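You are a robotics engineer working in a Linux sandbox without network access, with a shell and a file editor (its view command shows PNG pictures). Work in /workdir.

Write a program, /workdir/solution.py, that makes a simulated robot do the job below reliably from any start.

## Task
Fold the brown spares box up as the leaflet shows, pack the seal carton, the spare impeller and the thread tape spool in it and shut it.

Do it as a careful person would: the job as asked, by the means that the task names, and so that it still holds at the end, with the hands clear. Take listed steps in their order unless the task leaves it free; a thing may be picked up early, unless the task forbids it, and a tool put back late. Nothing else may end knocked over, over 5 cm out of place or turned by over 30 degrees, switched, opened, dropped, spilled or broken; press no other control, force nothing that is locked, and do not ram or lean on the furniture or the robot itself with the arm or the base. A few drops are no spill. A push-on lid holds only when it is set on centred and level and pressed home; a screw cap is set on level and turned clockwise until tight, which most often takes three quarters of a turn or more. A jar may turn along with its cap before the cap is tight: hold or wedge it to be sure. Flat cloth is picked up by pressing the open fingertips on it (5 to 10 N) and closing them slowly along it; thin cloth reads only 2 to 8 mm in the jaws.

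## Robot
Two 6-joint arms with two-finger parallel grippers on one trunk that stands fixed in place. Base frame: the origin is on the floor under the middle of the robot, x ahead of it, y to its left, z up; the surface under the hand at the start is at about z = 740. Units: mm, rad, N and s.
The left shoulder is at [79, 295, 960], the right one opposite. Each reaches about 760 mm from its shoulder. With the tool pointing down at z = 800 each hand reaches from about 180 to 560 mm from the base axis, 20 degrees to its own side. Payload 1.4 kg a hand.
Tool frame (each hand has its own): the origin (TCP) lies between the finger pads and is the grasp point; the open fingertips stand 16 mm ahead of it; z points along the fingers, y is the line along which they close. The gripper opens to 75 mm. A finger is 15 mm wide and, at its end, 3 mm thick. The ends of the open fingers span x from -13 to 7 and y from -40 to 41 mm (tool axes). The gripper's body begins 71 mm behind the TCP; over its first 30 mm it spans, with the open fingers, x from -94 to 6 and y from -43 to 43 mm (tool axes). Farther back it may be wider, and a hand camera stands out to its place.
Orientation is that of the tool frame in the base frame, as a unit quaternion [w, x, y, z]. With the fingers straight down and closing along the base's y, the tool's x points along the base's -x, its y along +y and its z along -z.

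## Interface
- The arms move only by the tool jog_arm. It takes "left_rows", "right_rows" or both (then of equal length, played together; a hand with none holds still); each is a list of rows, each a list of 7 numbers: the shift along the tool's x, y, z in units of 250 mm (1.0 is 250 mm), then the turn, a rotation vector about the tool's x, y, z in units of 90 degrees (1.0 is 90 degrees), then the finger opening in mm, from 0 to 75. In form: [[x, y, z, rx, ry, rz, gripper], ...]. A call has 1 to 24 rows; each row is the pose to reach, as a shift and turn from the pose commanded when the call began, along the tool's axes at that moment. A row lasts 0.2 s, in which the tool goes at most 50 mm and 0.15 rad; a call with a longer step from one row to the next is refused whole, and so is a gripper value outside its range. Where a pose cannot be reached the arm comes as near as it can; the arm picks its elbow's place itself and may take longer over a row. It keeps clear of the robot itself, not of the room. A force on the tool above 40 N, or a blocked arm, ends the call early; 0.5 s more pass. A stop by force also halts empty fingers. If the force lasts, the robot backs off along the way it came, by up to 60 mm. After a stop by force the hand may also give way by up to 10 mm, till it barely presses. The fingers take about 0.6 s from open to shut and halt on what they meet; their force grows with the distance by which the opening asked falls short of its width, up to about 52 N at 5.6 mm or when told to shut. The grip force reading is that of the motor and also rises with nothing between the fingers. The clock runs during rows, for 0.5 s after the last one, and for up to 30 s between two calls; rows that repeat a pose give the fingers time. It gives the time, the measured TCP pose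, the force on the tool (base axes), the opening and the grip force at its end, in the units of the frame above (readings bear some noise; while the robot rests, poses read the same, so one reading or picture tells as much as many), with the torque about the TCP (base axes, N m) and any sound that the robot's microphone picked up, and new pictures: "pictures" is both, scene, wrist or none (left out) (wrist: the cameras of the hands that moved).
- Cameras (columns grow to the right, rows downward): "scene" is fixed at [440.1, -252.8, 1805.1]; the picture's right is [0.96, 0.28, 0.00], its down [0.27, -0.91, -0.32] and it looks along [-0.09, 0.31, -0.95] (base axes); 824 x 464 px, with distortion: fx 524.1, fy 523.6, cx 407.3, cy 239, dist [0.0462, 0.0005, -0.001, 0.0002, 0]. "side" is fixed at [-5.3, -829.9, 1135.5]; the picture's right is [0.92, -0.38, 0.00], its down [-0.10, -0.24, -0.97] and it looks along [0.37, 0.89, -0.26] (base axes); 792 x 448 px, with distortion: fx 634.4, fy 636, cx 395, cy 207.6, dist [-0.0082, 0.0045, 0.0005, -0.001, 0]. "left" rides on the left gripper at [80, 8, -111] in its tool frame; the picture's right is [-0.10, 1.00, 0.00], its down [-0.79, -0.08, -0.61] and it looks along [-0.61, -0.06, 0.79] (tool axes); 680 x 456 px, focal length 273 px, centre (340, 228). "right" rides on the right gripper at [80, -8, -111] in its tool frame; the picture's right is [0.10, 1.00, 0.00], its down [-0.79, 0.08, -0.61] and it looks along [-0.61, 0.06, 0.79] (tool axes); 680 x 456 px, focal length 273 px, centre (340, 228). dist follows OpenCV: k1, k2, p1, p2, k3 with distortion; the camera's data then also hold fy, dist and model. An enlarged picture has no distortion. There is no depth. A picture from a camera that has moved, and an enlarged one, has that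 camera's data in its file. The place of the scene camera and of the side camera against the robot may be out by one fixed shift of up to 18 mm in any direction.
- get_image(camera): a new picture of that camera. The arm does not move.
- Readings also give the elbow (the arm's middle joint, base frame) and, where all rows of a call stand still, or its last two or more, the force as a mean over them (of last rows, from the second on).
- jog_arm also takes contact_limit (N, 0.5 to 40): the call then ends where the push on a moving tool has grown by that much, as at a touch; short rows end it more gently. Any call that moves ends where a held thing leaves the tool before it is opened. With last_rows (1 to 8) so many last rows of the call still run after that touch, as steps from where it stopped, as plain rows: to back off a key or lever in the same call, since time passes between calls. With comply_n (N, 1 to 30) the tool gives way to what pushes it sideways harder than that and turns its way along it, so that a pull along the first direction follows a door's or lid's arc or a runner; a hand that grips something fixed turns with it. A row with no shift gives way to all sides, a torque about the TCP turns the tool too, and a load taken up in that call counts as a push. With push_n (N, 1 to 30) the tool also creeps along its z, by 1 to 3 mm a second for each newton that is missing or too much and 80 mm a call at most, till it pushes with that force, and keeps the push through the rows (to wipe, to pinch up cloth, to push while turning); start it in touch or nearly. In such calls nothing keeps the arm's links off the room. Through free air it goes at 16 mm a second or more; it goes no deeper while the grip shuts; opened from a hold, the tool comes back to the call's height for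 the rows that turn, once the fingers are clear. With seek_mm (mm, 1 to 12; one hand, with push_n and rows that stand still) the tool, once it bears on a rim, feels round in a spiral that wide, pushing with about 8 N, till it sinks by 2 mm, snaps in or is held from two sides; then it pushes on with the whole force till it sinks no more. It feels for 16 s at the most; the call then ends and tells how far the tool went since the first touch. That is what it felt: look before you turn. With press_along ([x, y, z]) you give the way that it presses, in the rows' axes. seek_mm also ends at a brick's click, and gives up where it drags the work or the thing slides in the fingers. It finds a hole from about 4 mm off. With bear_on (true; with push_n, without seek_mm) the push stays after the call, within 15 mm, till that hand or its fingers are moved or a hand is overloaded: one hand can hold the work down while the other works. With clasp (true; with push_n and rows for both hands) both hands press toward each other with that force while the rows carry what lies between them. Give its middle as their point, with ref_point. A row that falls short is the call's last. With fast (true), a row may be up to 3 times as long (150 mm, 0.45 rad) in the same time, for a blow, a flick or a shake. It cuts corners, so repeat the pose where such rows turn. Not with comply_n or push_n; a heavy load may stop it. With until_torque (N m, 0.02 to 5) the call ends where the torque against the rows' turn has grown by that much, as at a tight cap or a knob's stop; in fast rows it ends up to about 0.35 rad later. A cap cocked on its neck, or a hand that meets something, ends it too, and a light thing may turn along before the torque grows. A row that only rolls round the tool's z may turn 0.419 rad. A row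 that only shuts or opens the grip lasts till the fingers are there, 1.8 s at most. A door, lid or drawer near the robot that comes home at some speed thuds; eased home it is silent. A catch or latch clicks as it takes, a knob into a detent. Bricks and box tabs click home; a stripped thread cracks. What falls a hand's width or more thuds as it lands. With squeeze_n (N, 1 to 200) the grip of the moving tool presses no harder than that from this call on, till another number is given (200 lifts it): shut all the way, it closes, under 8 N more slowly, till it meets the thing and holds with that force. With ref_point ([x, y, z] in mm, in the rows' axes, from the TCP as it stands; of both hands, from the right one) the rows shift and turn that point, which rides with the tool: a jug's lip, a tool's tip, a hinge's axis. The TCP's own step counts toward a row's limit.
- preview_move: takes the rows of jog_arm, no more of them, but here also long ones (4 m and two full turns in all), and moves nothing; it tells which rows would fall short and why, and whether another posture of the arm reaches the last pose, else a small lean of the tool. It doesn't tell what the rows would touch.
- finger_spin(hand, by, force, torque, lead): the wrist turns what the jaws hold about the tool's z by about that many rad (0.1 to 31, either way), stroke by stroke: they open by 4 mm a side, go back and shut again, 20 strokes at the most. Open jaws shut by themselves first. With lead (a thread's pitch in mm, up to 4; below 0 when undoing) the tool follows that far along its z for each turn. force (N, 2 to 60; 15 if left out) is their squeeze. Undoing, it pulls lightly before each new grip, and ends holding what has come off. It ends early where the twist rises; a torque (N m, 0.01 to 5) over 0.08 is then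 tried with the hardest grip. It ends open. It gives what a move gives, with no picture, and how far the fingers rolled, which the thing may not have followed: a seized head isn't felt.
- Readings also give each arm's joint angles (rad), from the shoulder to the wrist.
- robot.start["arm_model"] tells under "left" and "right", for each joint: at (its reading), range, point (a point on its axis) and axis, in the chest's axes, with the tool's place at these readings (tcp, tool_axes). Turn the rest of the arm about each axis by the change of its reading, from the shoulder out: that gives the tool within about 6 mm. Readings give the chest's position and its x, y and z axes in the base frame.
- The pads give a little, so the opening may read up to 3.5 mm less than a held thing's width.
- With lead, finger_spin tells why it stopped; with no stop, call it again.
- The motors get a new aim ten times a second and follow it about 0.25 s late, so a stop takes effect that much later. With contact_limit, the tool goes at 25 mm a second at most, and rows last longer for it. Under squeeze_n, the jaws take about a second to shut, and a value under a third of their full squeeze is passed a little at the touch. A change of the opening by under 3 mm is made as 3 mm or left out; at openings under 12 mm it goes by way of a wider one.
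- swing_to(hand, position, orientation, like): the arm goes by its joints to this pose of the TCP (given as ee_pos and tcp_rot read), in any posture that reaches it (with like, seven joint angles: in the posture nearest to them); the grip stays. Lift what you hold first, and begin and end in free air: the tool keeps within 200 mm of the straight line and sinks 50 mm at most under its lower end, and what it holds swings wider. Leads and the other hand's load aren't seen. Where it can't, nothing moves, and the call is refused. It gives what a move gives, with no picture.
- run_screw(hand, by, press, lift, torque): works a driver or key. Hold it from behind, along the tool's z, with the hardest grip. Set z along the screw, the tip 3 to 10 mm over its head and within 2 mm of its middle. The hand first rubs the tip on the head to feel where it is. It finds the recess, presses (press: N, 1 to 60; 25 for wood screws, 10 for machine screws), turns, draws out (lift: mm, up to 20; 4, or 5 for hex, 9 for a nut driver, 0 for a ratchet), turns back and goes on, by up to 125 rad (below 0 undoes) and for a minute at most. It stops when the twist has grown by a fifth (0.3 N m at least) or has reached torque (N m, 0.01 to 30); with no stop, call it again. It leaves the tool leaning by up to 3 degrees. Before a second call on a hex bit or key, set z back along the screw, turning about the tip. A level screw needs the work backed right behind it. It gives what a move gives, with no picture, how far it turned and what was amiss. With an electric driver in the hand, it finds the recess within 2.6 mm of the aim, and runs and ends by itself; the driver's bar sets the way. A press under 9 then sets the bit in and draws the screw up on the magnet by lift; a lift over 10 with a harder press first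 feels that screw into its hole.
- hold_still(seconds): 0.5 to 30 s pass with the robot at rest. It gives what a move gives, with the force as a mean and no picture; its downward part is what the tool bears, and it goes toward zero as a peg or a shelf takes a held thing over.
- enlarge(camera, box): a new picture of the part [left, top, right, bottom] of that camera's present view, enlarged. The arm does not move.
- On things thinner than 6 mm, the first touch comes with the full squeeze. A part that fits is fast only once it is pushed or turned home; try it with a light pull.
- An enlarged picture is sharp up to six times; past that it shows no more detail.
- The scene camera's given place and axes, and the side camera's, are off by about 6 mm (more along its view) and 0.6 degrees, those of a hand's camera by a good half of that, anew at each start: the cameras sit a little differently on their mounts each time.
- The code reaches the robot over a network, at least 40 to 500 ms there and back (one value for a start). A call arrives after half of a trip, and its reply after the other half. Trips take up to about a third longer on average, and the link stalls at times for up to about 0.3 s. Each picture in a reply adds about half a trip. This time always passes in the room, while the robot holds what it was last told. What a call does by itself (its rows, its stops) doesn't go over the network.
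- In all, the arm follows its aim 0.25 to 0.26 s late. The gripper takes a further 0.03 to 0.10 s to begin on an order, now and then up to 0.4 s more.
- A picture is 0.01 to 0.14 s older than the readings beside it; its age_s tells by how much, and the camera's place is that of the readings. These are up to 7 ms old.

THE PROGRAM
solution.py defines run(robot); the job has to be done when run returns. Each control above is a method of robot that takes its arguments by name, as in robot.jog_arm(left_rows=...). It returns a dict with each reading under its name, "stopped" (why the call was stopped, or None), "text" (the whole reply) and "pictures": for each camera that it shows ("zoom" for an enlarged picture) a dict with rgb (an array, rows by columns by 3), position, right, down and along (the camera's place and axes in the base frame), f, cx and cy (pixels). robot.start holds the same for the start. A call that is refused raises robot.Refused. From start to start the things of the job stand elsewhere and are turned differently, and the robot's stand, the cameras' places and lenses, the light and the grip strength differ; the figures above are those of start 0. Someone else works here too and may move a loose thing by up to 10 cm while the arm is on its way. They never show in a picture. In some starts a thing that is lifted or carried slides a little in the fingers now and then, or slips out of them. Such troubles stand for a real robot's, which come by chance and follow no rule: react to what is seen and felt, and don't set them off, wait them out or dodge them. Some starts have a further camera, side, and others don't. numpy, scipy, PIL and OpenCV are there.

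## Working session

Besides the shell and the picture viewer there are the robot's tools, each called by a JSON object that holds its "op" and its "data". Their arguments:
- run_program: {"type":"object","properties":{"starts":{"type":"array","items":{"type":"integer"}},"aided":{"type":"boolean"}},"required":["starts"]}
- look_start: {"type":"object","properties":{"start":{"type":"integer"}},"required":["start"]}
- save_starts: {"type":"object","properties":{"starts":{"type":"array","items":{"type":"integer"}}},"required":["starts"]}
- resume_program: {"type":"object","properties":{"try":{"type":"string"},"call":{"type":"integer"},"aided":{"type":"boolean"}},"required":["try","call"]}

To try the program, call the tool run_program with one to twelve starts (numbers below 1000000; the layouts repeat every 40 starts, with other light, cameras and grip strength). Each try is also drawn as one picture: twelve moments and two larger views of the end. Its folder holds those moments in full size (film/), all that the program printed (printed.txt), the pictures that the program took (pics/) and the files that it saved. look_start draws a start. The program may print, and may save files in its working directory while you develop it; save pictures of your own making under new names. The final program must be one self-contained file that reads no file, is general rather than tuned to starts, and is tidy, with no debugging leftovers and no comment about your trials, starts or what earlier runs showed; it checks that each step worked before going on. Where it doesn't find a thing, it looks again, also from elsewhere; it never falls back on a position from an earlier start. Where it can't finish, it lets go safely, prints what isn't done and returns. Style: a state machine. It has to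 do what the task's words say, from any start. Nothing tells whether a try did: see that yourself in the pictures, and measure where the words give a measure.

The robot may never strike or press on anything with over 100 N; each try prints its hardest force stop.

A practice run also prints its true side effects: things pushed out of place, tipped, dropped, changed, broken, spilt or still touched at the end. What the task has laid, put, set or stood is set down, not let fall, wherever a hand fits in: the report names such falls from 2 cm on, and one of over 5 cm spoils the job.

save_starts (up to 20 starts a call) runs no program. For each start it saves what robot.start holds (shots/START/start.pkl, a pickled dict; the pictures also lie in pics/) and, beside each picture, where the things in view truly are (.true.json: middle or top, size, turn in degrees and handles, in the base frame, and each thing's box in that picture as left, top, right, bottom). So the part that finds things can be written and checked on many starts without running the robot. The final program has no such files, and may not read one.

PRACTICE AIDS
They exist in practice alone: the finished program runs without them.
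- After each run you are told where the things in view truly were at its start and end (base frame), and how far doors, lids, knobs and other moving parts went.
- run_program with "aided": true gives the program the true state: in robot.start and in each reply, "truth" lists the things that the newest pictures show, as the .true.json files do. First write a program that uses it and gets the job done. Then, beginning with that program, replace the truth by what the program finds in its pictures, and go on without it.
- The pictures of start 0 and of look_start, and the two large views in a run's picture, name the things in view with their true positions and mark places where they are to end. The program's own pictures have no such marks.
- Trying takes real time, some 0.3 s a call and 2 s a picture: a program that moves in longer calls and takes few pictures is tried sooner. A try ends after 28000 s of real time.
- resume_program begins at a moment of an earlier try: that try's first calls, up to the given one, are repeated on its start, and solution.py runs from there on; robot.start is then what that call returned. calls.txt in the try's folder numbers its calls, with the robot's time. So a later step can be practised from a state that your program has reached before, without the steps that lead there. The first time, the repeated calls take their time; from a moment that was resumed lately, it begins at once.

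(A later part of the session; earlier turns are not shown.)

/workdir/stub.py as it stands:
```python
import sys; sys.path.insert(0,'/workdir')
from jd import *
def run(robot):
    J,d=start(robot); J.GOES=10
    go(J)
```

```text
truly, at the start (base frame, mm): brown spares box middle [522.0, 209.0, 741.0], turned -172.0 degrees; seal carton middle [505.0, -199.0, 752.0], turned -45.0 degrees; brown spares box inside top [522.0, 207.0, 743.0], turned -172.0 degrees; spare impeller middle [391.0, -98.0, 751.0], turned -19.0 degrees; thread tape spool middle [367.0, 20.0, 749.0], turned -147.0 degrees; brown spares box right lid wing middle [447.0, 10.0, 741.0], turned to 0.0 degrees (shut 90.0, open 0.0); brown spares box right side middle [409.0, 192.0, 741.0], turned to -0.0 degrees (shut 90.0, open 0.0); brown spares box right back ear middle [422.0, 101.0, 741.0], turned to 0.0 degrees (shut 90.0, open 0.0); brown spares box right front ear middle [396.0, 284.0, 741.0], turned to -0.0 degrees (shut 90.0, open 0.0); brown spares box lid flap middle [560.0, -56.0, 741.0], turned to -0.0 degrees (shut 90.0, open 0.0); brown spares box lid middle [548.0, 27.0, 741.0], turned to -0.0 degrees (shut 90.0, open 0.0); brown spares box back wall middle [535.0, 115.0, 741.0], turned to -0.0 degrees (shut 90.0, open 0.0); brown spares box front wall middle [508.0, 302.0, 741.0], turned to -0.0 degrees (shut 90.0, open 0.0); brown spares box wall top middle [504.0, 332.0, 741.0], turned to -0.0 degrees (shut 90.0, open 0.0); brown spares box inner wall middle [499.0, 363.0, 741.0], turned to -0.0 degrees (shut 90.0, open 0.0); brown spares box left lid wing middle [650.0, 39.0, 741.0], turned to 0.0 degrees (shut 90.0, open 0.0)
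truly, at the end (base frame, mm): brown spares box middle [423.0, -2.0, 741.0], turned -170.0 degrees; seal carton middle [476.0, 18.0, 755.0], turned 100.0 degrees; brown spares box inside top [423.0, -4.0, 743.0], turned -170.0 degrees; spare impeller middle [435.0, -33.0, 754.0], turned -113.0 degrees; thread tape spool middle [381.0, 1.0, 752.0], turned 99.0 degrees; brown spares box wall top middle [412.0, 60.0, 797.0], turned to 80.4 degrees (shut 90.0, open 0.0)
truly, parts that move: brown spares box right lid wing turns from 90 (shut) to 0 (open) degrees: 0 at the start, 0 to 148.5 on the way, 88.3 at the end; brown spares box right side turns from 90 (shut) to 0 (open) degrees: -0 at the start, -0 to 146.6 on the way, 89.6 at the end; brown spares box right back ear turns from 90 (shut) to 0 (open) degrees: 0 at the start, -24.4 to 147.7 on the way, 89.5 at the end; brown spares box right front ear turns from 90 (shut) to 0 (open) degrees: -0 at the start, -24.1 to 148.1 on the way, 89.6 at the end; brown spares box lid flap turns from 90 (shut) to 0 (open) degrees: -0 at the start, -0 to 122.1 on the way, 85.9 at the end; brown spares box lid turns from 90 (shut) to 0 (open) degrees: -0 at the start, -4.1 to 93.9 on the way, 93.9 at the end; brown spares box back wall turns from 90 (shut) to 0 (open) degrees: -0 at the start, -1 to 90.5 on the way, 87.8 at the end; brown spares box front wall turns from 90 (shut) to 0 (open) degrees: -0 at the start, -0.4 to 90.4 on the way, 89.6 at the end
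While finding the blank and the parts: the blank is not to be seen.
The box is folded, packed and shut.

start 310: the program ran to its end; ended at 1779 s after 732 calls; force stops 0; side effects: none; picture: runs/116_start310/film.png
truly, at the start (base frame, mm): brown spares box middle [515.0, 197.0, 741.0], turned -156.0 degrees; seal carton middle [398.0, -28.0, 752.0], turned 117.0 degrees; brown spares box inside top [516.0, 196.0, 743.0], turned -156.0 degrees; spare impeller middle [440.0, -151.0, 751.0], turned -142.0 degrees; thread tape spool middle [747.0, -69.0, 749.0], turned 166.0 degrees; brown spares box right front ear middle [374.0, 236.0, 741.0], turned to -0.0 degrees (shut 90.0, open 0.0); brown spares box right side middle [411.0, 151.0, 741.0], turned to -0.0 degrees (shut 90.0, open 0.0); brown spares box right back ear middle [449.0, 67.0, 741.0], turned to 0.0 degrees (shut 90.0, open 0.0); brown spares box front wall middle [477.0, 284.0, 741.0], turned to -0.0 degrees (shut 90.0, open 0.0); brown spares box wall top middle [465.0, 312.0, 741.0], turned to -0.0 degrees (shut 90.0, open 0.0); brown spares box inner wall middle [452.0, 340.0, 741.0], turned to -0.0 degrees (shut 90.0, open 0.0); brown spares box back wall middle [554.0, 111.0, 741.0], turned to -0.0 degrees (shut 90.0, open 0.0); brown spares box right lid wing middle [497.0, -14.0, 741.0], turned to 0.0 degrees (shut 90.0, open 0.0); brown spares box left front ear middle [582.0, 328.0, 741.0], turned to -0.0 degrees (shut 90.0, open 0.0); brown spares box left side middle [620.0, 244.0, 741.0], turned to -0.0 degrees (shut 90.0, open 0.0); brown spares box lid middle [590.0, 30.0, 741.0], turned to -0.0 degrees (shut 90.0, open 0.0)
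truly, at the end (base frame, mm): brown spares box middle [454.0, 14.0, 741.0], turned -156.0 degrees; seal carton middle [497.0, 45.0, 755.0], turned 114.0 degrees; brown spares box inside top [455.0, 12.0, 743.0], turned -156.0 degrees; spare impeller middle [460.0, -1.0, 754.0], turned 139.0 degrees; thread tape spool middle [407.0, 8.0, 752.0], turned -77.0 degrees
truly, parts that move: brown spares box right front ear turns from 90 (shut) to 0 (open) degrees: -0 at the start, -22.9 to 147.9 on the way, 89.6 at the end; brown spares box right side turns from 90 (shut) to 0 (open) degrees: -0 at the start, -0 to 146.2 on the way, 89.7 at the end; brown spares box right back ear turns from 90 (shut) to 0 (open) degrees: 0 at the start, -23.2 to 147.4 on the way, 89.5 at the end; brown spares box front wall turns from 90 (shut) to 0 (open) degrees: -0 at the start, -3.2 to 90.5 on the way, 89.6 at the end; brown spares box wall top turns from 90 (shut) to 0 (open) degrees: -0 at the start, -1.3 to 97.4 on the way, 80.3 at the end; brown spares box inner wall turns from 90 (shut) to 0 (open) degrees: -0 at the start, -0.2 to 101.5 on the way, 98.8 at the end; brown spares box back wall turns from 90 (shut) to 0 (open) degrees: -0 at the start, -1.3 to 90.4 on the way, 87.8 at the end; brown spares box right lid wing turns from 90 (shut) to 0 (open) degrees: 0 at the start, 0 to 150.1 on the way, 89.1 at the end
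While rolling the front wall over the ears: a move was stopped: stopped in row 4 (right hand): the arm was blocked (hand on something outside); the commanded pose is now the measured one.
The box is folded, packed and shut.

start 311: the program ran to its end; ended at 1912 s after 735 calls; force stops 0; side effects: none; picture: runs/116_start311/film.png
truly, at the start (base frame, mm): brown spares box middle [516.0, 100.0, 741.0], turned 34.0 degrees; seal carton middle [406.0, -158.0, 752.0], turned -45.0 degrees; brown spares box inside top [515.0, 102.0, 743.0], turned 34.0 degrees; spare impeller middle [485.0, -219.0, 751.0], turned -169.0 degrees; thread tape spool middle [742.0, -187.0, 749.0], turned 93.0 degrees; brown spares box left back ear middle [370.0, 114.0, 741.0], turned to 0.0 degrees (shut 90.0, open 0.0); brown spares box left lid wing middle [327.0, 199.0, 741.0], turned to 0.0 degrees (shut 90.0, open 0.0); brown spares box left side middle [421.0, 37.0, 741.0], turned to -0.0 degrees (shut 90.0, open 0.0); brown spares box lid middle [414.0, 253.0, 741.0], turned to -0.0 degrees (shut 90.0, open 0.0); brown spares box back wall middle [464.0, 179.0, 741.0], turned to -0.0 degrees (shut 90.0, open 0.0); brown spares box lid flap middle [368.0, 323.0, 741.0], turned to 0.0 degrees (shut 90.0, open 0.0); brown spares box left front ear middle [472.0, -40.0, 741.0], turned to -0.0 degrees (shut 90.0, open 0.0); brown spares box right lid wing middle [498.0, 312.0, 741.0], turned to 0.0 degrees (shut 90.0, open 0.0); brown spares box right back ear middle [560.0, 240.0, 741.0], turned to 0.0 degrees (shut 90.0, open 0.0); brown spares box front wall middle [568.0, 22.0, 741.0], turned to -0.0 degrees (shut 90.0, open 0.0); brown spares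 box right side middle [611.0, 163.0, 741.0], turned to -0.0 degrees (shut 90.0, open 0.0)
truly, at the end (base frame, mm): brown spares box middle [482.0, 152.0, 741.0], turned 8.0 degrees; seal carton middle [431.0, 137.0, 755.0], turned -84.0 degrees; brown spares box inside top [482.0, 153.0, 743.0], turned 8.0 degrees; spare impeller middle [476.0, 171.0, 754.0], turned -71.0 degrees; thread tape spool middle [523.0, 144.0, 752.0], turned 175.0 degrees; brown spares box left back ear middle [417.0, 207.0, 769.0], turned to 89.5 degrees (shut 90.0, open 0.0); brown spares box back wall middle [473.0, 219.0, 769.0], turned to 87.8 degrees (shut 90.0, open 0.0); brown spares box left lid wing middle [400.0, 146.0, 773.0], turned to 88.5 degrees (shut 90.0, open 0.0); brown spares box left side middle [396.0, 140.0, 769.0], turned to 89.7 degrees (shut 90.0, open 0.0); brown spares box lid middle [481.0, 159.0, 794.0], turned to 94.5 degrees (shut 90.0, open 0.0); brown spares box right back ear middle [530.0, 222.0, 769.0], turned to 89.5 degrees (shut 90.0, open 0.0)
truly, parts that move: brown spares box left back ear turns from 90 (shut) to 0 (open) degrees: 0 at the start, -23.1 to 147.2 on the way, 89.5 at the end; brown spares box left lid wing turns from 90 (shut) to 0 (open) degrees: 0 at the start, 0 to 148.9 on the way, 88.5 at the end; brown spares box left side turns from 90 (shut) to 0 (open) degrees: -0 at the start, -0 to 146.2 on the way, 89.7 at the end; brown spares box lid turns from 90 (shut) to 0 (open) degrees: -0 at the start, -2.6 to 94.5 on the way, 94.5 at the end; brown spares box back wall turns from 90 (shut) to 0 (open) degrees: -0 at the start, -1.4 to 90.4 on the way, 87.8 at the end; brown spares box lid flap turns from 90 (shut) to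 0 (open) degrees: 0 at the start, 0 to 121.9 on the way, 85.3 at the end; brown spares box left front ear turns from 90 (shut) to 0 (open) degrees: -0 at the start, -22.8 to 148.3 on the way, 89.6 at the end; brown spares box right lid wing turns from 90 (shut) to 0 (open) degrees: 0 at the start, 0 to 149.7 on the way, 89 at the end
The box is folded, packed and shut.
```

```bash
cd /workdir; cmp solution.py cand_116.py; cat last.py; cat ends.py; python last.py 116 && cp m.png m116a.png; python ends.py 116 .62 && cp m.png m116b.png; ls runs/116_start300 runs/116_start300/film
```

```text
import sys,glob,cv2,numpy as np
ims=[]
for d in sorted(glob.glob(f'/workdir/runs/{sys.argv[1]}_start*'),key=lambda d:int(d.split('start')[-1])):
    fs=sorted((f for f in glob.glob(d+'/pics/*.png') if 'left' in f or 'right' in f),key=lambda f:int(f.split('/')[-1].split('_')[0]))
    im=cv2.imread(fs[-1])[:340,100:580]; im=cv2.resize(im,(400,283),interpolation=cv2.INTER_AREA)
    cv2.putText(im,d.split('_')[-1]+' '+fs[-1].split('/')[-1][:-4],(5,18),0,.55,(0,255,255),2); ims.append(im)
ims+=[0*ims[0]]*(-len(ims)%4)
cv2.imwrite('/workdir/m.png',np.vstack([np.hstack(ims[i:i+4]) for i in range(0,len(ims),4)]))
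import sys,glob,cv2,numpy as np
ims=[]
for d in sorted(glob.glob(f'/workdir/runs/{sys.argv[1]}_start*'),key=lambda d:int(d.split('start')[-1])):
    im=cv2.imread(d+'/film.png'); h,w=im.shape[:2]
    im=im[int(h*float(sys.argv[2])) if len(sys.argv)>2 else 0:]
    im=cv2.resize(im,(780,int(780*im.shape[0]/im.shape[1])),interpolation=cv2.INTER_AREA); cv2.putText(im,d.split('_')[-1],(5,im.shape[0]-8),0,.7,(0,255,255),2); ims.append(im)
H=max(i.shape[0] for i in ims); ims=[np.vstack([i,np.zeros((H-i.shape[0],780,3),'u1')]) for i in ims]
ims+=[0*ims[0]]*(len(ims)%2)
cv2.imwrite('/workdir/m.png',np.vstack([np.hstack(ims[i:i+2]) for i in range(0,len(ims),2)]))
runs/116_start300:
calls.txt
film
film.png
pics
printed.txt
solution.py

runs/116_start300/film:
00_0s.png
01_61s.png
02_209s.png
03_379s.png
04_596s.png
05_815s.png
06_974s.png
07_1267s.png
08_1429s.png
09_1537s.png
10_1748s.png
11_1857s.png
```

View /workdir/m116a.png

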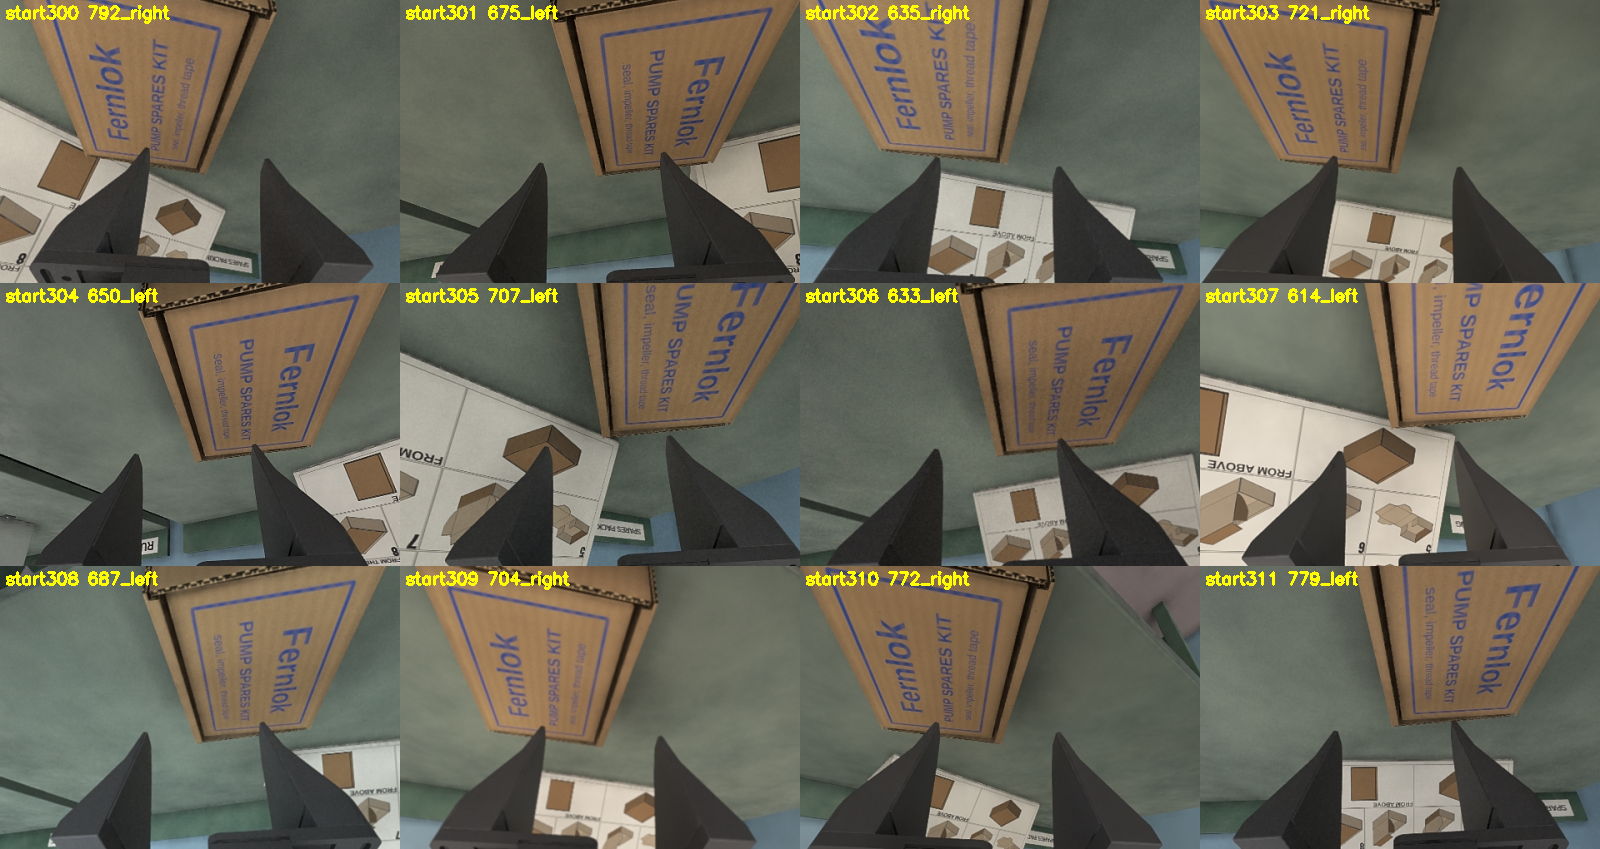

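View /workdir/m116b.png

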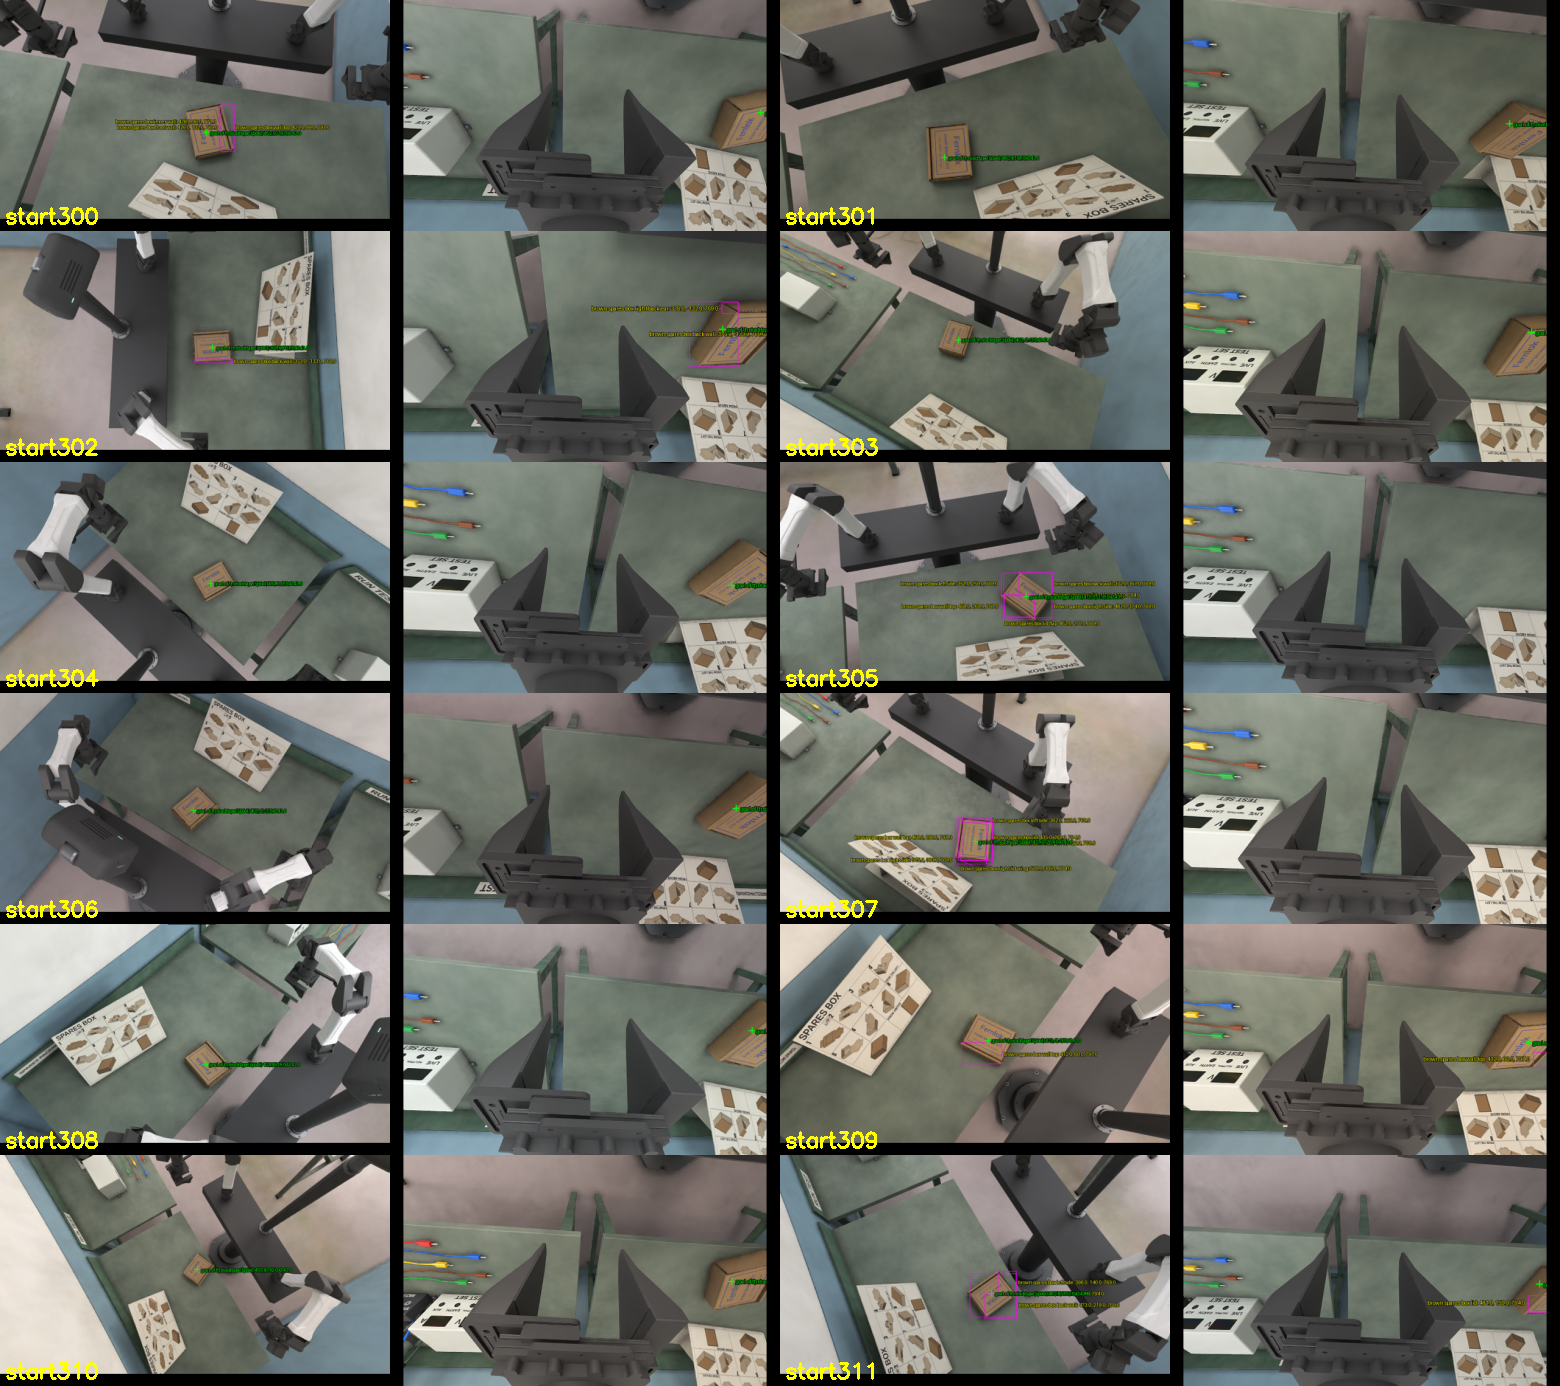

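```bash
cd /workdir; head -5 runs/116_start303/calls.txt | cut -c1-300; for s in 300 303 310; do echo "== $s"; grep -n -i "blocked\|limit at 40" runs/116_start$s/calls.txt | cut -c1-300; done
```

```text
1 0.9 s swing_to
2 5.2 s jog_arm
3 6.3 s swing_to
4 12.1 s jog_arm
5 13.3 s jog_arm
== 300
== 303
== 310
```

```bash
cd /workdir && sed -n 640,905p core.py
```

```text
class Rig:
    """Both arms, moved in true coordinates, and the cameras."""

    REST = {'left': (np.array([250, 450, 960.]), upright(-X)), 'right': (np.array([250, -480, 960.]), upright(-X))}
    PART_SQUEEZE = 20
    MOST_GIVE, MOST_LAG = .13, 84       # how far a joint and the tool may be held back before the arm counts as blocked

    def __init__(self, robot):
        self.robot, self.belief = robot, Belief()
        self.arms = {hand: Arm(robot.start, hand) for hand in HANDS}
        self.reply = robot.start
        self.obstacles, self.clicks, self.last_moved = {}, 0, HANDS[0]

    def take(self, reply):
        self.reply = reply
        self.clicks += reply['text'].partition('heard:')[2].count('click')
        for arm in self.arms.values():
            arm.read(reply)

    def joints(self, hand):
        """The true joint angles."""
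        arm = self.arms[hand]
        return arm.q + self.belief.offsets(hand) + arm.bend(arm.q, arm.force, arm.pose[0])[0]

    def tip(self, hand):
        return self.arms[hand].chain.tip(self.joints(hand))

    def solve(self, hand, tip, R, margin=.03):
        return self.arms[hand].chain.solve(tip, R, margin, self.belief.offsets(hand))

    def aim(self, hand):
        """The true joint angles that the arm was last sent to."""
        arm = self.arms[hand]
        return self.joints(hand) if arm.aim is None else arm.aim + self.belief.offsets(hand)

    def view(self, picture, camera):
        view = View(picture, camera)
        if camera in HANDS:
            arm = self.arms[camera]
            view.chain, view.q = arm.chain, self.joints(camera) - self.belief.offsets(camera)
            view.mount, view.mount_axes = arm.pose[1].T @ (view.place - arm.pose[0]), view.axes @ arm.pose[1]
            eye = view.mount + self.belief.x[Belief.MOUNT[camera]][:3], view.mount_axes
            finger = np.array([(6, 0, 16), (6, 3, 16), (-5, 0, 16), (-47, 0, -27), (-95, 0, -47), (8, 11, -15),
                               (9, 26, -53), (9, 0, -58), (-95, 26, -54), (9, 24, -66)]) + arm.gap / 2 * Y
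            for points in (finger, finger * [1, -1, 1], shell([-95, -45, -100], [10, 45, -54], 200)):
                view.hide_hull(points, *eye)
            if arm.load is not None:
                view.hide_hull(arm.load, *eye)
        for hand, arm in self.arms.items():
            if hand != camera:
                view.hide(arm.chain.surface(self.joints(hand), arm.gap, LINKS), *self.belief.camera(view), 14)
        view.hide_shelf(*self.belief.camera(view))
        return view

    def glance(self, hand):
        """A picture from a hand's camera."""
        view = self.view(self.robot.get_image(camera=hand)['pictures'][hand], hand)
        if self.arms[hand].gap > 74:
            self.belief.see_fingers(view)
        self.belief.renew(Belief.PLAY[hand], 0, [.002, .003, .003, .004, .004, .004])
        return view

    def overview(self):
        return self.view(self.robot.get_image(camera='scene')['pictures']['scene'], 'scene')

    def row(self, hand, q, grip, force, at):
        """The command that brings the links to q while the point `at` pushes with `force`."""
        arm = self.arms[hand]
        aim = q - self.belief.offsets(hand)
        if arm.aim is not None:
            arm.sense = np.clip(arm.sense + (aim - arm.aim) / .003, -1, 1)
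        arm.aim, arm.force, arm.grip = aim, force, grip
        give, (p, _, points, axes) = arm.bend(q, force, at)[1], arm.chain.links(q)
        arm.eased = 1 / max(1, np.abs(give).max() / self.MOST_GIVE, np.linalg.norm(give @ np.cross(axes, p - points)) / self.MOST_LAG)
        beyond, give = arm.bend(q, force * arm.eased, at)
        return (*arm.chain.links(aim - beyond + give + FRICTION * arm.sense + arm.trim)[:2], grip)

    def line(self, hand, tip=None, R=None, grip=None, force=None, step=20, rows=1, point=(0, 0, 0)):
        """Rows along a straight line; what is left out stays. `point`, from the tips in the tool's axes, pushes."""
        arm, q = self.arms[hand], self.aim(hand)
        (tip0, R0), grip0, force0 = arm.chain.tip(q), arm.grip, arm.force
        shift = np.zeros(3) if tip is None else tip - tip0
        spin = np.zeros(3) if R is None else log_rot(R @ R0.T)
        more = np.zeros(3) if force is None else force - force0
        wider = 0 if grip is None else grip - grip0
        count = int(np.ceil(max(rows, np.linalg.norm(shift) / step, np.linalg.norm(spin) / .09, np.linalg.norm(more) / 4)))
        out = []
        for s in np.arange(1, count + 1) / count:
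            t, Rs = tip0 + s * shift, exp_rot(s * spin) @ R0
            q = self.solve(hand, t, Rs, -.02)
            if q is None:
                raise Trouble(f'the {hand} hand cannot reach {t.round()}')
            out.append(self.row(hand, q, grip0 + s * wider, force0 + s * more, t + Rs @ point))
        return out

    def play(self, hand, rows, **options):
        """Sends rows to an arm, in steps and calls that are not too long."""
        arm, self.last_moved = self.arms[hand], hand
        while rows:
            steps = []
            for (p0, R0, *_), (p, R, grip) in zip([arm.command] + rows, rows):
                spin = log_rot(R @ R0.T)
                count = int(max(np.linalg.norm(p - p0) / 45, np.linalg.norm(spin) / .135)) + 1
                steps += [(p0 + s * (p - p0), exp_rot(s * spin) @ R0, grip) for s in np.arange(1, count + 1) / count]
            (p0, R0), part, rows = arm.command, steps[:24], steps[24:]
            self.take(self.robot.jog_arm(**options, **{hand + '_rows': [
                [*map(float, R0.T @ (p - p0) / 250), *map(float, log_rot(R0.T @ R) / rad(90)), float(np.clip(grip, 0, 75))]
                for p, R, grip in part]}))
            arm.command = part[-1][:2]
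            stop, short = self.reply['stopped'], re.search(r'out of reach.*?row (\d+)', self.reply['text'])
            if short and not stop:      # the command stays as near to that row as it could come
                arm.rest()
                arm.command = part[min(int(short.group(1)), len(part)) - 1][:2]
                raise Trouble(f'the {hand} hand falls short of where it was sent')
            if not stop:
                continue
            second = self.arms[other(hand)]     # a stop sets the commands of both arms to their poses
            wanted, arm.command, second.command = second.command, arm.pose, second.pose
            arm.exact = second.exact = False
            if 'left the tool' not in stop:     # which is also said of card that shifts between the fingers
                arm.rest()
                second.rest()
                raise Trouble(f'a move was stopped: {stop}')
            if second.force.any():
                self.play(second.hand, [(*wanted, second.grip)] * 2)
                self.last_moved = hand
            row = re.search(r'row (\d+)', stop)
            rows = part[min(int(row.group(1)) if row else 24, len(part) - 1):] + rows

    def move(self, hand, *legs, **options):
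        """Plays straight legs, each a dict of line()'s arguments."""
        self.play(hand, [row for leg in legs for row in self.line(hand, **leg)], **options)

    def make_exact(self, hand):
        """Rows count from the last command, which a stop leaves in doubt; a swing on the spot sets it anew."""
        arm = self.arms[hand]
        place, R = arm.command
        with suppress(self.robot.Refused):
            self.take(self.robot.swing_to(hand=hand, position=place.tolist(), like=self.reply[hand + '_joint angles'],
                                          orientation=np.roll(Rotation.from_matrix(R).as_quat(), 1).tolist()))
            arm.exact = not self.reply['stopped']

    def settle(self, hand, tolerance=1.0):
        """Makes up for the joints' friction until a hand in free air is where it was sent."""
        arm, q = self.arms[hand], self.aim(hand)
        tip, _ = arm.chain.tip(q)
        _, _, points, axes = arm.chain.links(q)
        levers = np.linalg.norm(np.cross(axes, tip - points), axis=1)
        for _ in range(6):
            if np.linalg.norm(self.tip(hand)[0] - tip) < tolerance:
                break
            error = q - self.joints(hand)
            error[np.abs(error) * levers < .35 * tolerance] = 0
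            sense = np.where(error, np.sign(error), arm.sense)
            arm.trim = np.clip(arm.trim + error - .15 * FRICTION * (sense - arm.sense), -.025, .025)
            arm.sense = sense
            self.play(hand, [self.row(hand, q, arm.grip, arm.force, tip)] * 2)

    def touch_down(self, hand):
        """Lowers a hand in steps until the bench bears it; False if there is nothing to bear it."""
        arm, heights = self.arms[hand], [np.inf, self.tip(hand)[0][2]]
        for _ in range(9):
            self.shift(hand, -4 * Z)
            heights.append(self.tip(hand)[0][2])
            if heights[-3] - heights[-1] < 2.5 or heights[-2] - heights[-1] < 1.5 and arm.felt[2] > 3:
                return True
        return heights[-1] > BENCH - 20

    def shift(self, hand, *moves):
        """Moves a hand slowly on from where it was last sent."""
        tips = self.arms[hand].chain.tip(self.aim(hand))[0] + np.cumsum(moves, 0)
        self.move(hand, *(dict(tip=tip, step=3) for tip in tips), dict())

    def arm_trees(self, hand, joints, gaps):
        """Trees of an arm in some postures: as it truly stands, and as the robot takes it to stand when it keeps clear of itself."""
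        chain, offsets = self.arms[hand].chain, self.belief.offsets(hand)
        return tuple(cKDTree(np.vstack([chain.surface(q - off, gap, radii) for q, gap in zip(joints, gaps)]))
                     for off, radii in ((0, LINKS), (offsets, KEPT_CLEAR)))

    def parked_trees(self, hand):
        return self.arm_trees(hand, [self.arms[hand].chain.solve(*self.REST[hand])], [75])

    def surroundings(self, hand):
        """Trees of all that a hand has to keep clear of: the things, and the other arm."""
        (R, t), second = self.belief.box(), other(hand)
        return (cKDTree(np.vstack([panel_points(self.belief.angles()) @ R.T + t, *self.obstacles.values()])),
                *self.arm_trees(second, [self.aim(second)], [self.arms[second].gap]))

    def clearance(self, hand, q, gap, trees, bench=True):
        arm, read = self.arms[hand], q - self.belief.offsets(hand)
        points, wider = arm.chain.surface(q, gap), arm.chain.surface(read, gap, KEPT_CLEAR)
        if arm.load is not None:
            p, R = arm.chain.links(q)[:2]
            points = np.vstack([points, arm.load @ R.T + p])
        room = [tree.query(p, distance_upper_bound=40)[0].min() for tree, p in zip(trees, (points, points, wider))]
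        room += [arm.chain.room_to_upper_arm(read), trunk_distance(points).min()]
        if room[-1] < 50:
            room.append(trunk_distance(arm.chain.surface(read, gap)).min() - 3)
        return min(*room, points[:, 2].min() - BENCH if bench else 40, 40)

    def travel(self, hand, tip, R, grip):
        """Takes a hand through free air to a pose."""
        arm = self.arms[hand]
        if not arm.exact:
            self.make_exact(hand)
        start, goal = self.aim(hand), self.solve(hand, tip, R, -.01)
        if goal is None:
            raise Trouble(f'the {hand} hand cannot reach {tip.round()}')
        trees, gap, arm.trim = self.surroundings(hand), max(grip, arm.gap), np.zeros(6)
        ends = [(arm.chain.tip(q)[0], self.clearance(hand, q, gap, trees)) for q in (start, goal)]

        def steps(a, b, size):
            return np.linspace(a, b, int(np.abs(b - a).max() / size) + 2)[1:]

        def free(a, b, margin):
            for q in steps(a, b, .05):
                here = arm.chain.tip(q)[0]
                wanted = min([margin] + [room - 2 + margin / 150 * np.linalg.norm(here - end) for end, room in ends])
                if self.clearance(hand, q, gap, trees) < wanted:
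                    return False
            return True

        def raised(q, by):
            t, Rq = arm.chain.tip(q)
            for way in (Z, unit(Z - Rq[:, 2]), -Rq[:, 2]):
                up = self.solve(hand, t + by * way, Rq)
                if up is not None:
                    return up
            return q - by / 400 * np.array([0, 1, 0, 0, 0, 0])

        routes = [[]] + [[raised(start, a), raised(goal, b)] for a, b in ((40, 40), (90, 40), (40, 90), (100, 100), (170, 170))]
        random, offsets = np.random.default_rng(0), self.belief.offsets(hand)
        routes += [[r[0], raised((r[0] + r[1]) / 2, 60) + random.normal(0, .25, 6), r[1]] for r in routes[1:] * 8]
        for margin, via in [(25, via) for via in routes[:14]] + [(margin, via) for margin in (16, 9) for via in routes]:
            route = [start] + [np.clip(q - offsets, arm.chain.low + .04, arm.chain.high - .04) + offsets for q in via] + [goal]
            if all(free(a, b, margin) for a, b in zip(route, route[1:])):
                path = [q for a, b in zip(route, route[1:]) for q in steps(a, b, .055)]
                return self.play(hand, [self.row(hand, q, grip, np.zeros(3), tip) for q in path + [goal]],
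                                 squeeze_n=200 if arm.load is None else self.PART_SQUEEZE)
        raise Trouble(f'the {hand} hand finds no free way to {tip.round()}')

    def park(self, hand):
        tip, R = self.REST[hand]
        if np.linalg.norm(self.tip(hand)[0] - tip) > 40:
            self.travel(hand, tip, R, 75)

    def dwell(self, seconds):
        self.take(self.robot.hold_still(seconds=seconds))

    def back_off(self, hand):
        """Sets down what a hand carries, lets go and draws the fingers out."""
        arm = self.arms[hand]
        if arm.load is not None and arm.gap > 15:
            with suppress(Trouble):
                self.move(hand, dict(tip=self.tip(hand)[0] * [1, 1, 0] + (BENCH + 5) * Z, step=5), contact_limit=8)
        arm.load, arm.aim = None, None
        tip, R = self.tip(hand)
        if tip[2] > BENCH + 200:
            return
        with suppress(Trouble):
            self.move(hand, dict(force=0 * Z, rows=2), dict(grip=min(arm.gap + (26 if arm.gap < 36 else 10), 75), rows=4), squeeze_n=200)
        away = unit((tip - self.tip(other(hand))[0]) * [1, 1, 0])
        for aside, way in product((0, .4, 1), (-R[:, 2], unit(Z - R[:, 2]), Z)):
            if self.solve(hand, tip + 60 * (way + aside * away), R) is not None:
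                with suppress(Trouble):
                    return self.move(hand, dict(tip=tip + 60 * (way + aside * away), step=8))
```

```bash
cd /workdir && for s in 300 303 310; do echo "== $s"; grep -v "jog_arm$\|get_image$\|hold_still$" runs/116_start$s/calls.txt | tr '\n' ';' | cut -c1-900; echo; ls runs/116_start$s/pics | grep png | tr '\n' ' ' | sed 's/.png//g' | cut -c1-1500; echo; done; cat mm.py
```

```text
== 300
1 0.8 s swing_to;4 8.3 s swing_to;95 218.4 s swing_to;149 348.8 s swing_to;167 380.8 s swing_to;204 455.7 s swing_to;221 498.1 s swing_to;250 570.5 s swing_to;310 734.6 s swing_to;316 747.1 s swing_to;438 1080.9 s swing_to;478 1177.1 s swing_to;481 1185.3 s swing_to;532 1332.5 s swing_to;535 1339.9 s swing_to;

000_left 000_right 000_scene 000_side 008_scene 009_right 012_left 018_right 022_scene 023_right 024_scene 027_left 034_left 041_scene 043_left 049_right 050_scene 057_left 073_left 075_left 093_left 095_left 116_left 117_scene 120_left 125_left 126_scene 129_left 146_left 148_left 163_left 165_left 178_left 181_left 197_left 198_scene 202_left 206_left 207_scene 210_left 224_left 226_left 237_left 240_left 254_left 255_scene 258_left 262_left 263_scene 265_left 276_left 277_scene 279_left 283_left 284_scene 289_right 293_left 301_left 303_scene 308_left 312_left 313_scene 318_right 323_left 331_left 333_scene 338_left 350_scene 352_left 357_right 358_scene 362_left 378_left 379_scene 382_left 386_left 387_scene 390_left 395_right 403_right 405_scene 409_left 413_left 414_scene 418_left 423_right 431_right 433_scene 438_left 443_left 444_scene 446_left 450_left 451_scene 456_right 460_left 479_left 482_left 497_left 499_left 518_left 520_scene 527_left 531_left 532_scene 535_left 543_left 544_scene 547_left 551_left 552_scene 556_left 560_right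 573_right 574_scene 581_left 585_left 586_scene 590_left 595_right 604_right 605_scene 610_left 614_left 615_scene 620_right 629_right 630_scene 635_left 639_left 640_scene 644_right 649_right 654_right 668_right 669_scene 674_left 678_left 679_scene 683_right 688_right 693_right 715_right 716_scene 719_right 728_right 733_right 749_right 753_left 754_scene 755_scene 758_left 762_left 763_scene 768_left 772_right 792_right 

== 303
1 0.9 s swing_to;3 6.3 s swing_to;72 194.9 s swing_to;147 407.9 s swing_to;297 881.3 s swing_to;300 890.3 s swing_to;333 979.1 s swing_to;375 1100.6 s swing_to;435 1290.9 s swing_to;438 1302.0 s swing_to;467 1393.8 s swing_to;470 1402.9 s swing_to;

000_left 000_right 000_scene 000_side 008_scene 009_right 012_left 018_right 022_scene 023_right 024_scene 027_left 034_left 041_scene 043_left 049_right 050_scene 056_left 074_left 076_left 091_left 092_scene 098_left 103_left 104_scene 107_left 123_left 125_left 145_left 146_scene 148_left 153_left 154_scene 156_left 169_left 170_scene 172_left 176_left 177_scene 182_right 187_left 195_left 197_scene 202_left 207_left 208_scene 213_right 219_left 227_left 229_scene 234_left 250_left 251_scene 254_left 258_left 259_scene 262_left 267_right 275_right 277_scene 281_left 285_left 286_scene 290_left 295_right 303_right 305_scene 310_left 315_left 316_scene 320_right 324_left 343_scene 345_left 349_right 350_scene 355_right 359_left 374_left 377_left 389_left 391_left 416_left 418_scene 424_left 428_left 429_scene 431_left 435_left 436_scene 440_right 448_right 449_scene 453_left 457_left 458_scene 462_right 466_left 478_left 479_scene 485_left 490_left 491_scene 494_left 499_right 510_right 511_scene 518_left 526_left 529_right 542_right 548_right 558_right 559_scene 564_left 568_left 569_scene 573_right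 577_right 582_right 593_right 594_scene 599_left 603_left 604_scene 609_right 615_right 621_right 633_right 634_scene 639_left 643_left 644_scene 648_left 653_left 658_left 674_left 676_left 677_scene 678_scene 680_left 684_left 685_scene 689_left 693_left 694_scene 698_left 702_right 721_right 

== 310
1 0.8 s swing_to;8 16.1 s swing_to;74 172.4 s swing_to;139 334.7 s swing_to;175 415.6 s swing_to;341 875.8 s swing_to;376 959.6 s swing_to;379 967.5 s swing_to;453 1166.5 s swing_to;456 1173.9 s swing_to;487 1252.4 s swing_to;489 1258.4 s swing_to;

000_left 000_right 000_scene 000_side 004_scene 005_right 008_left 015_right 019_scene 020_right 021_scene 025_left 036_left 038_left 051_left 053_left 071_left 074_left 091_left 092_scene 096_left 101_left 102_scene 104_left 108_left 110_scene 112_left 126_left 128_left 145_left 147_left 165_left 166_scene 169_left 173_left 174_scene 176_left 194_left 195_scene 197_left 201_left 202_scene 208_right 213_left 221_left 223_scene 228_left 233_left 234_scene 239_right 243_left 251_left 254_scene 258_left 274_left 275_scene 278_left 282_left 283_scene 286_left 291_right 299_right 301_scene 306_left 311_left 312_scene 317_right 321_left 329_left 331_scene 336_left 340_left 341_scene 345_left 349_left 350_scene 354_right 358_left 379_left 382_left 397_left 399_left 422_scene 424_left 428_right 429_scene 434_right 438_left 442_left 444_scene 449_left 453_left 454_scene 457_left 465_left 466_scene 469_left 473_left 474_scene 477_left 481_right 492_right 493_scene 500_left 504_left 505_scene 508_right 512_left 526_left 527_scene 532_left 536_left 537_scene 540_left 551_left 552_scene 554_left 558_left 559_scene 563_right 568_right 574_right 596_right 597_scene 601_left 605_left 606_scene 609_left 613_left 620_left 642_left 648_right 662_right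 665_right 674_right 685_right 686_scene 690_left 694_left 695_scene 699_right 706_right 711_right 721_right 724_right 725_scene 726_scene 729_left 733_left 734_scene 738_left 742_left 743_scene 748_left 752_right 772_right 

import sys,glob,cv2,numpy as np
d=glob.glob('runs/'+sys.argv[1])[0]; ims=[]
for n in sys.argv[2:]:
    f=glob.glob(f'{d}/pics/{n}_*.png')[0]; i=cv2.resize(cv2.imread(f),(510,342),interpolation=cv2.INTER_AREA); cv2.putText(i,f.split('/')[-1][:-4],(3,14),0,.5,(0,255,255)); ims.append(i)
while len(ims)%3: ims.append(0*ims[0])
cv2.imwrite('m.png',np.vstack([np.hstack(ims[i:i+3]) for i in range(0,len(ims),3)]))
```

```bash
cd /workdir && grep -l "blocked" runs/1[01]*/log.txt runs/10[034]*/printed.txt 2>/dev/null; cp stub.py solution.py; sed -i 's/J.GOES=10/J.GOES=14/' stub.py solution.py
```

```text
runs/111_start252/log.txt
```

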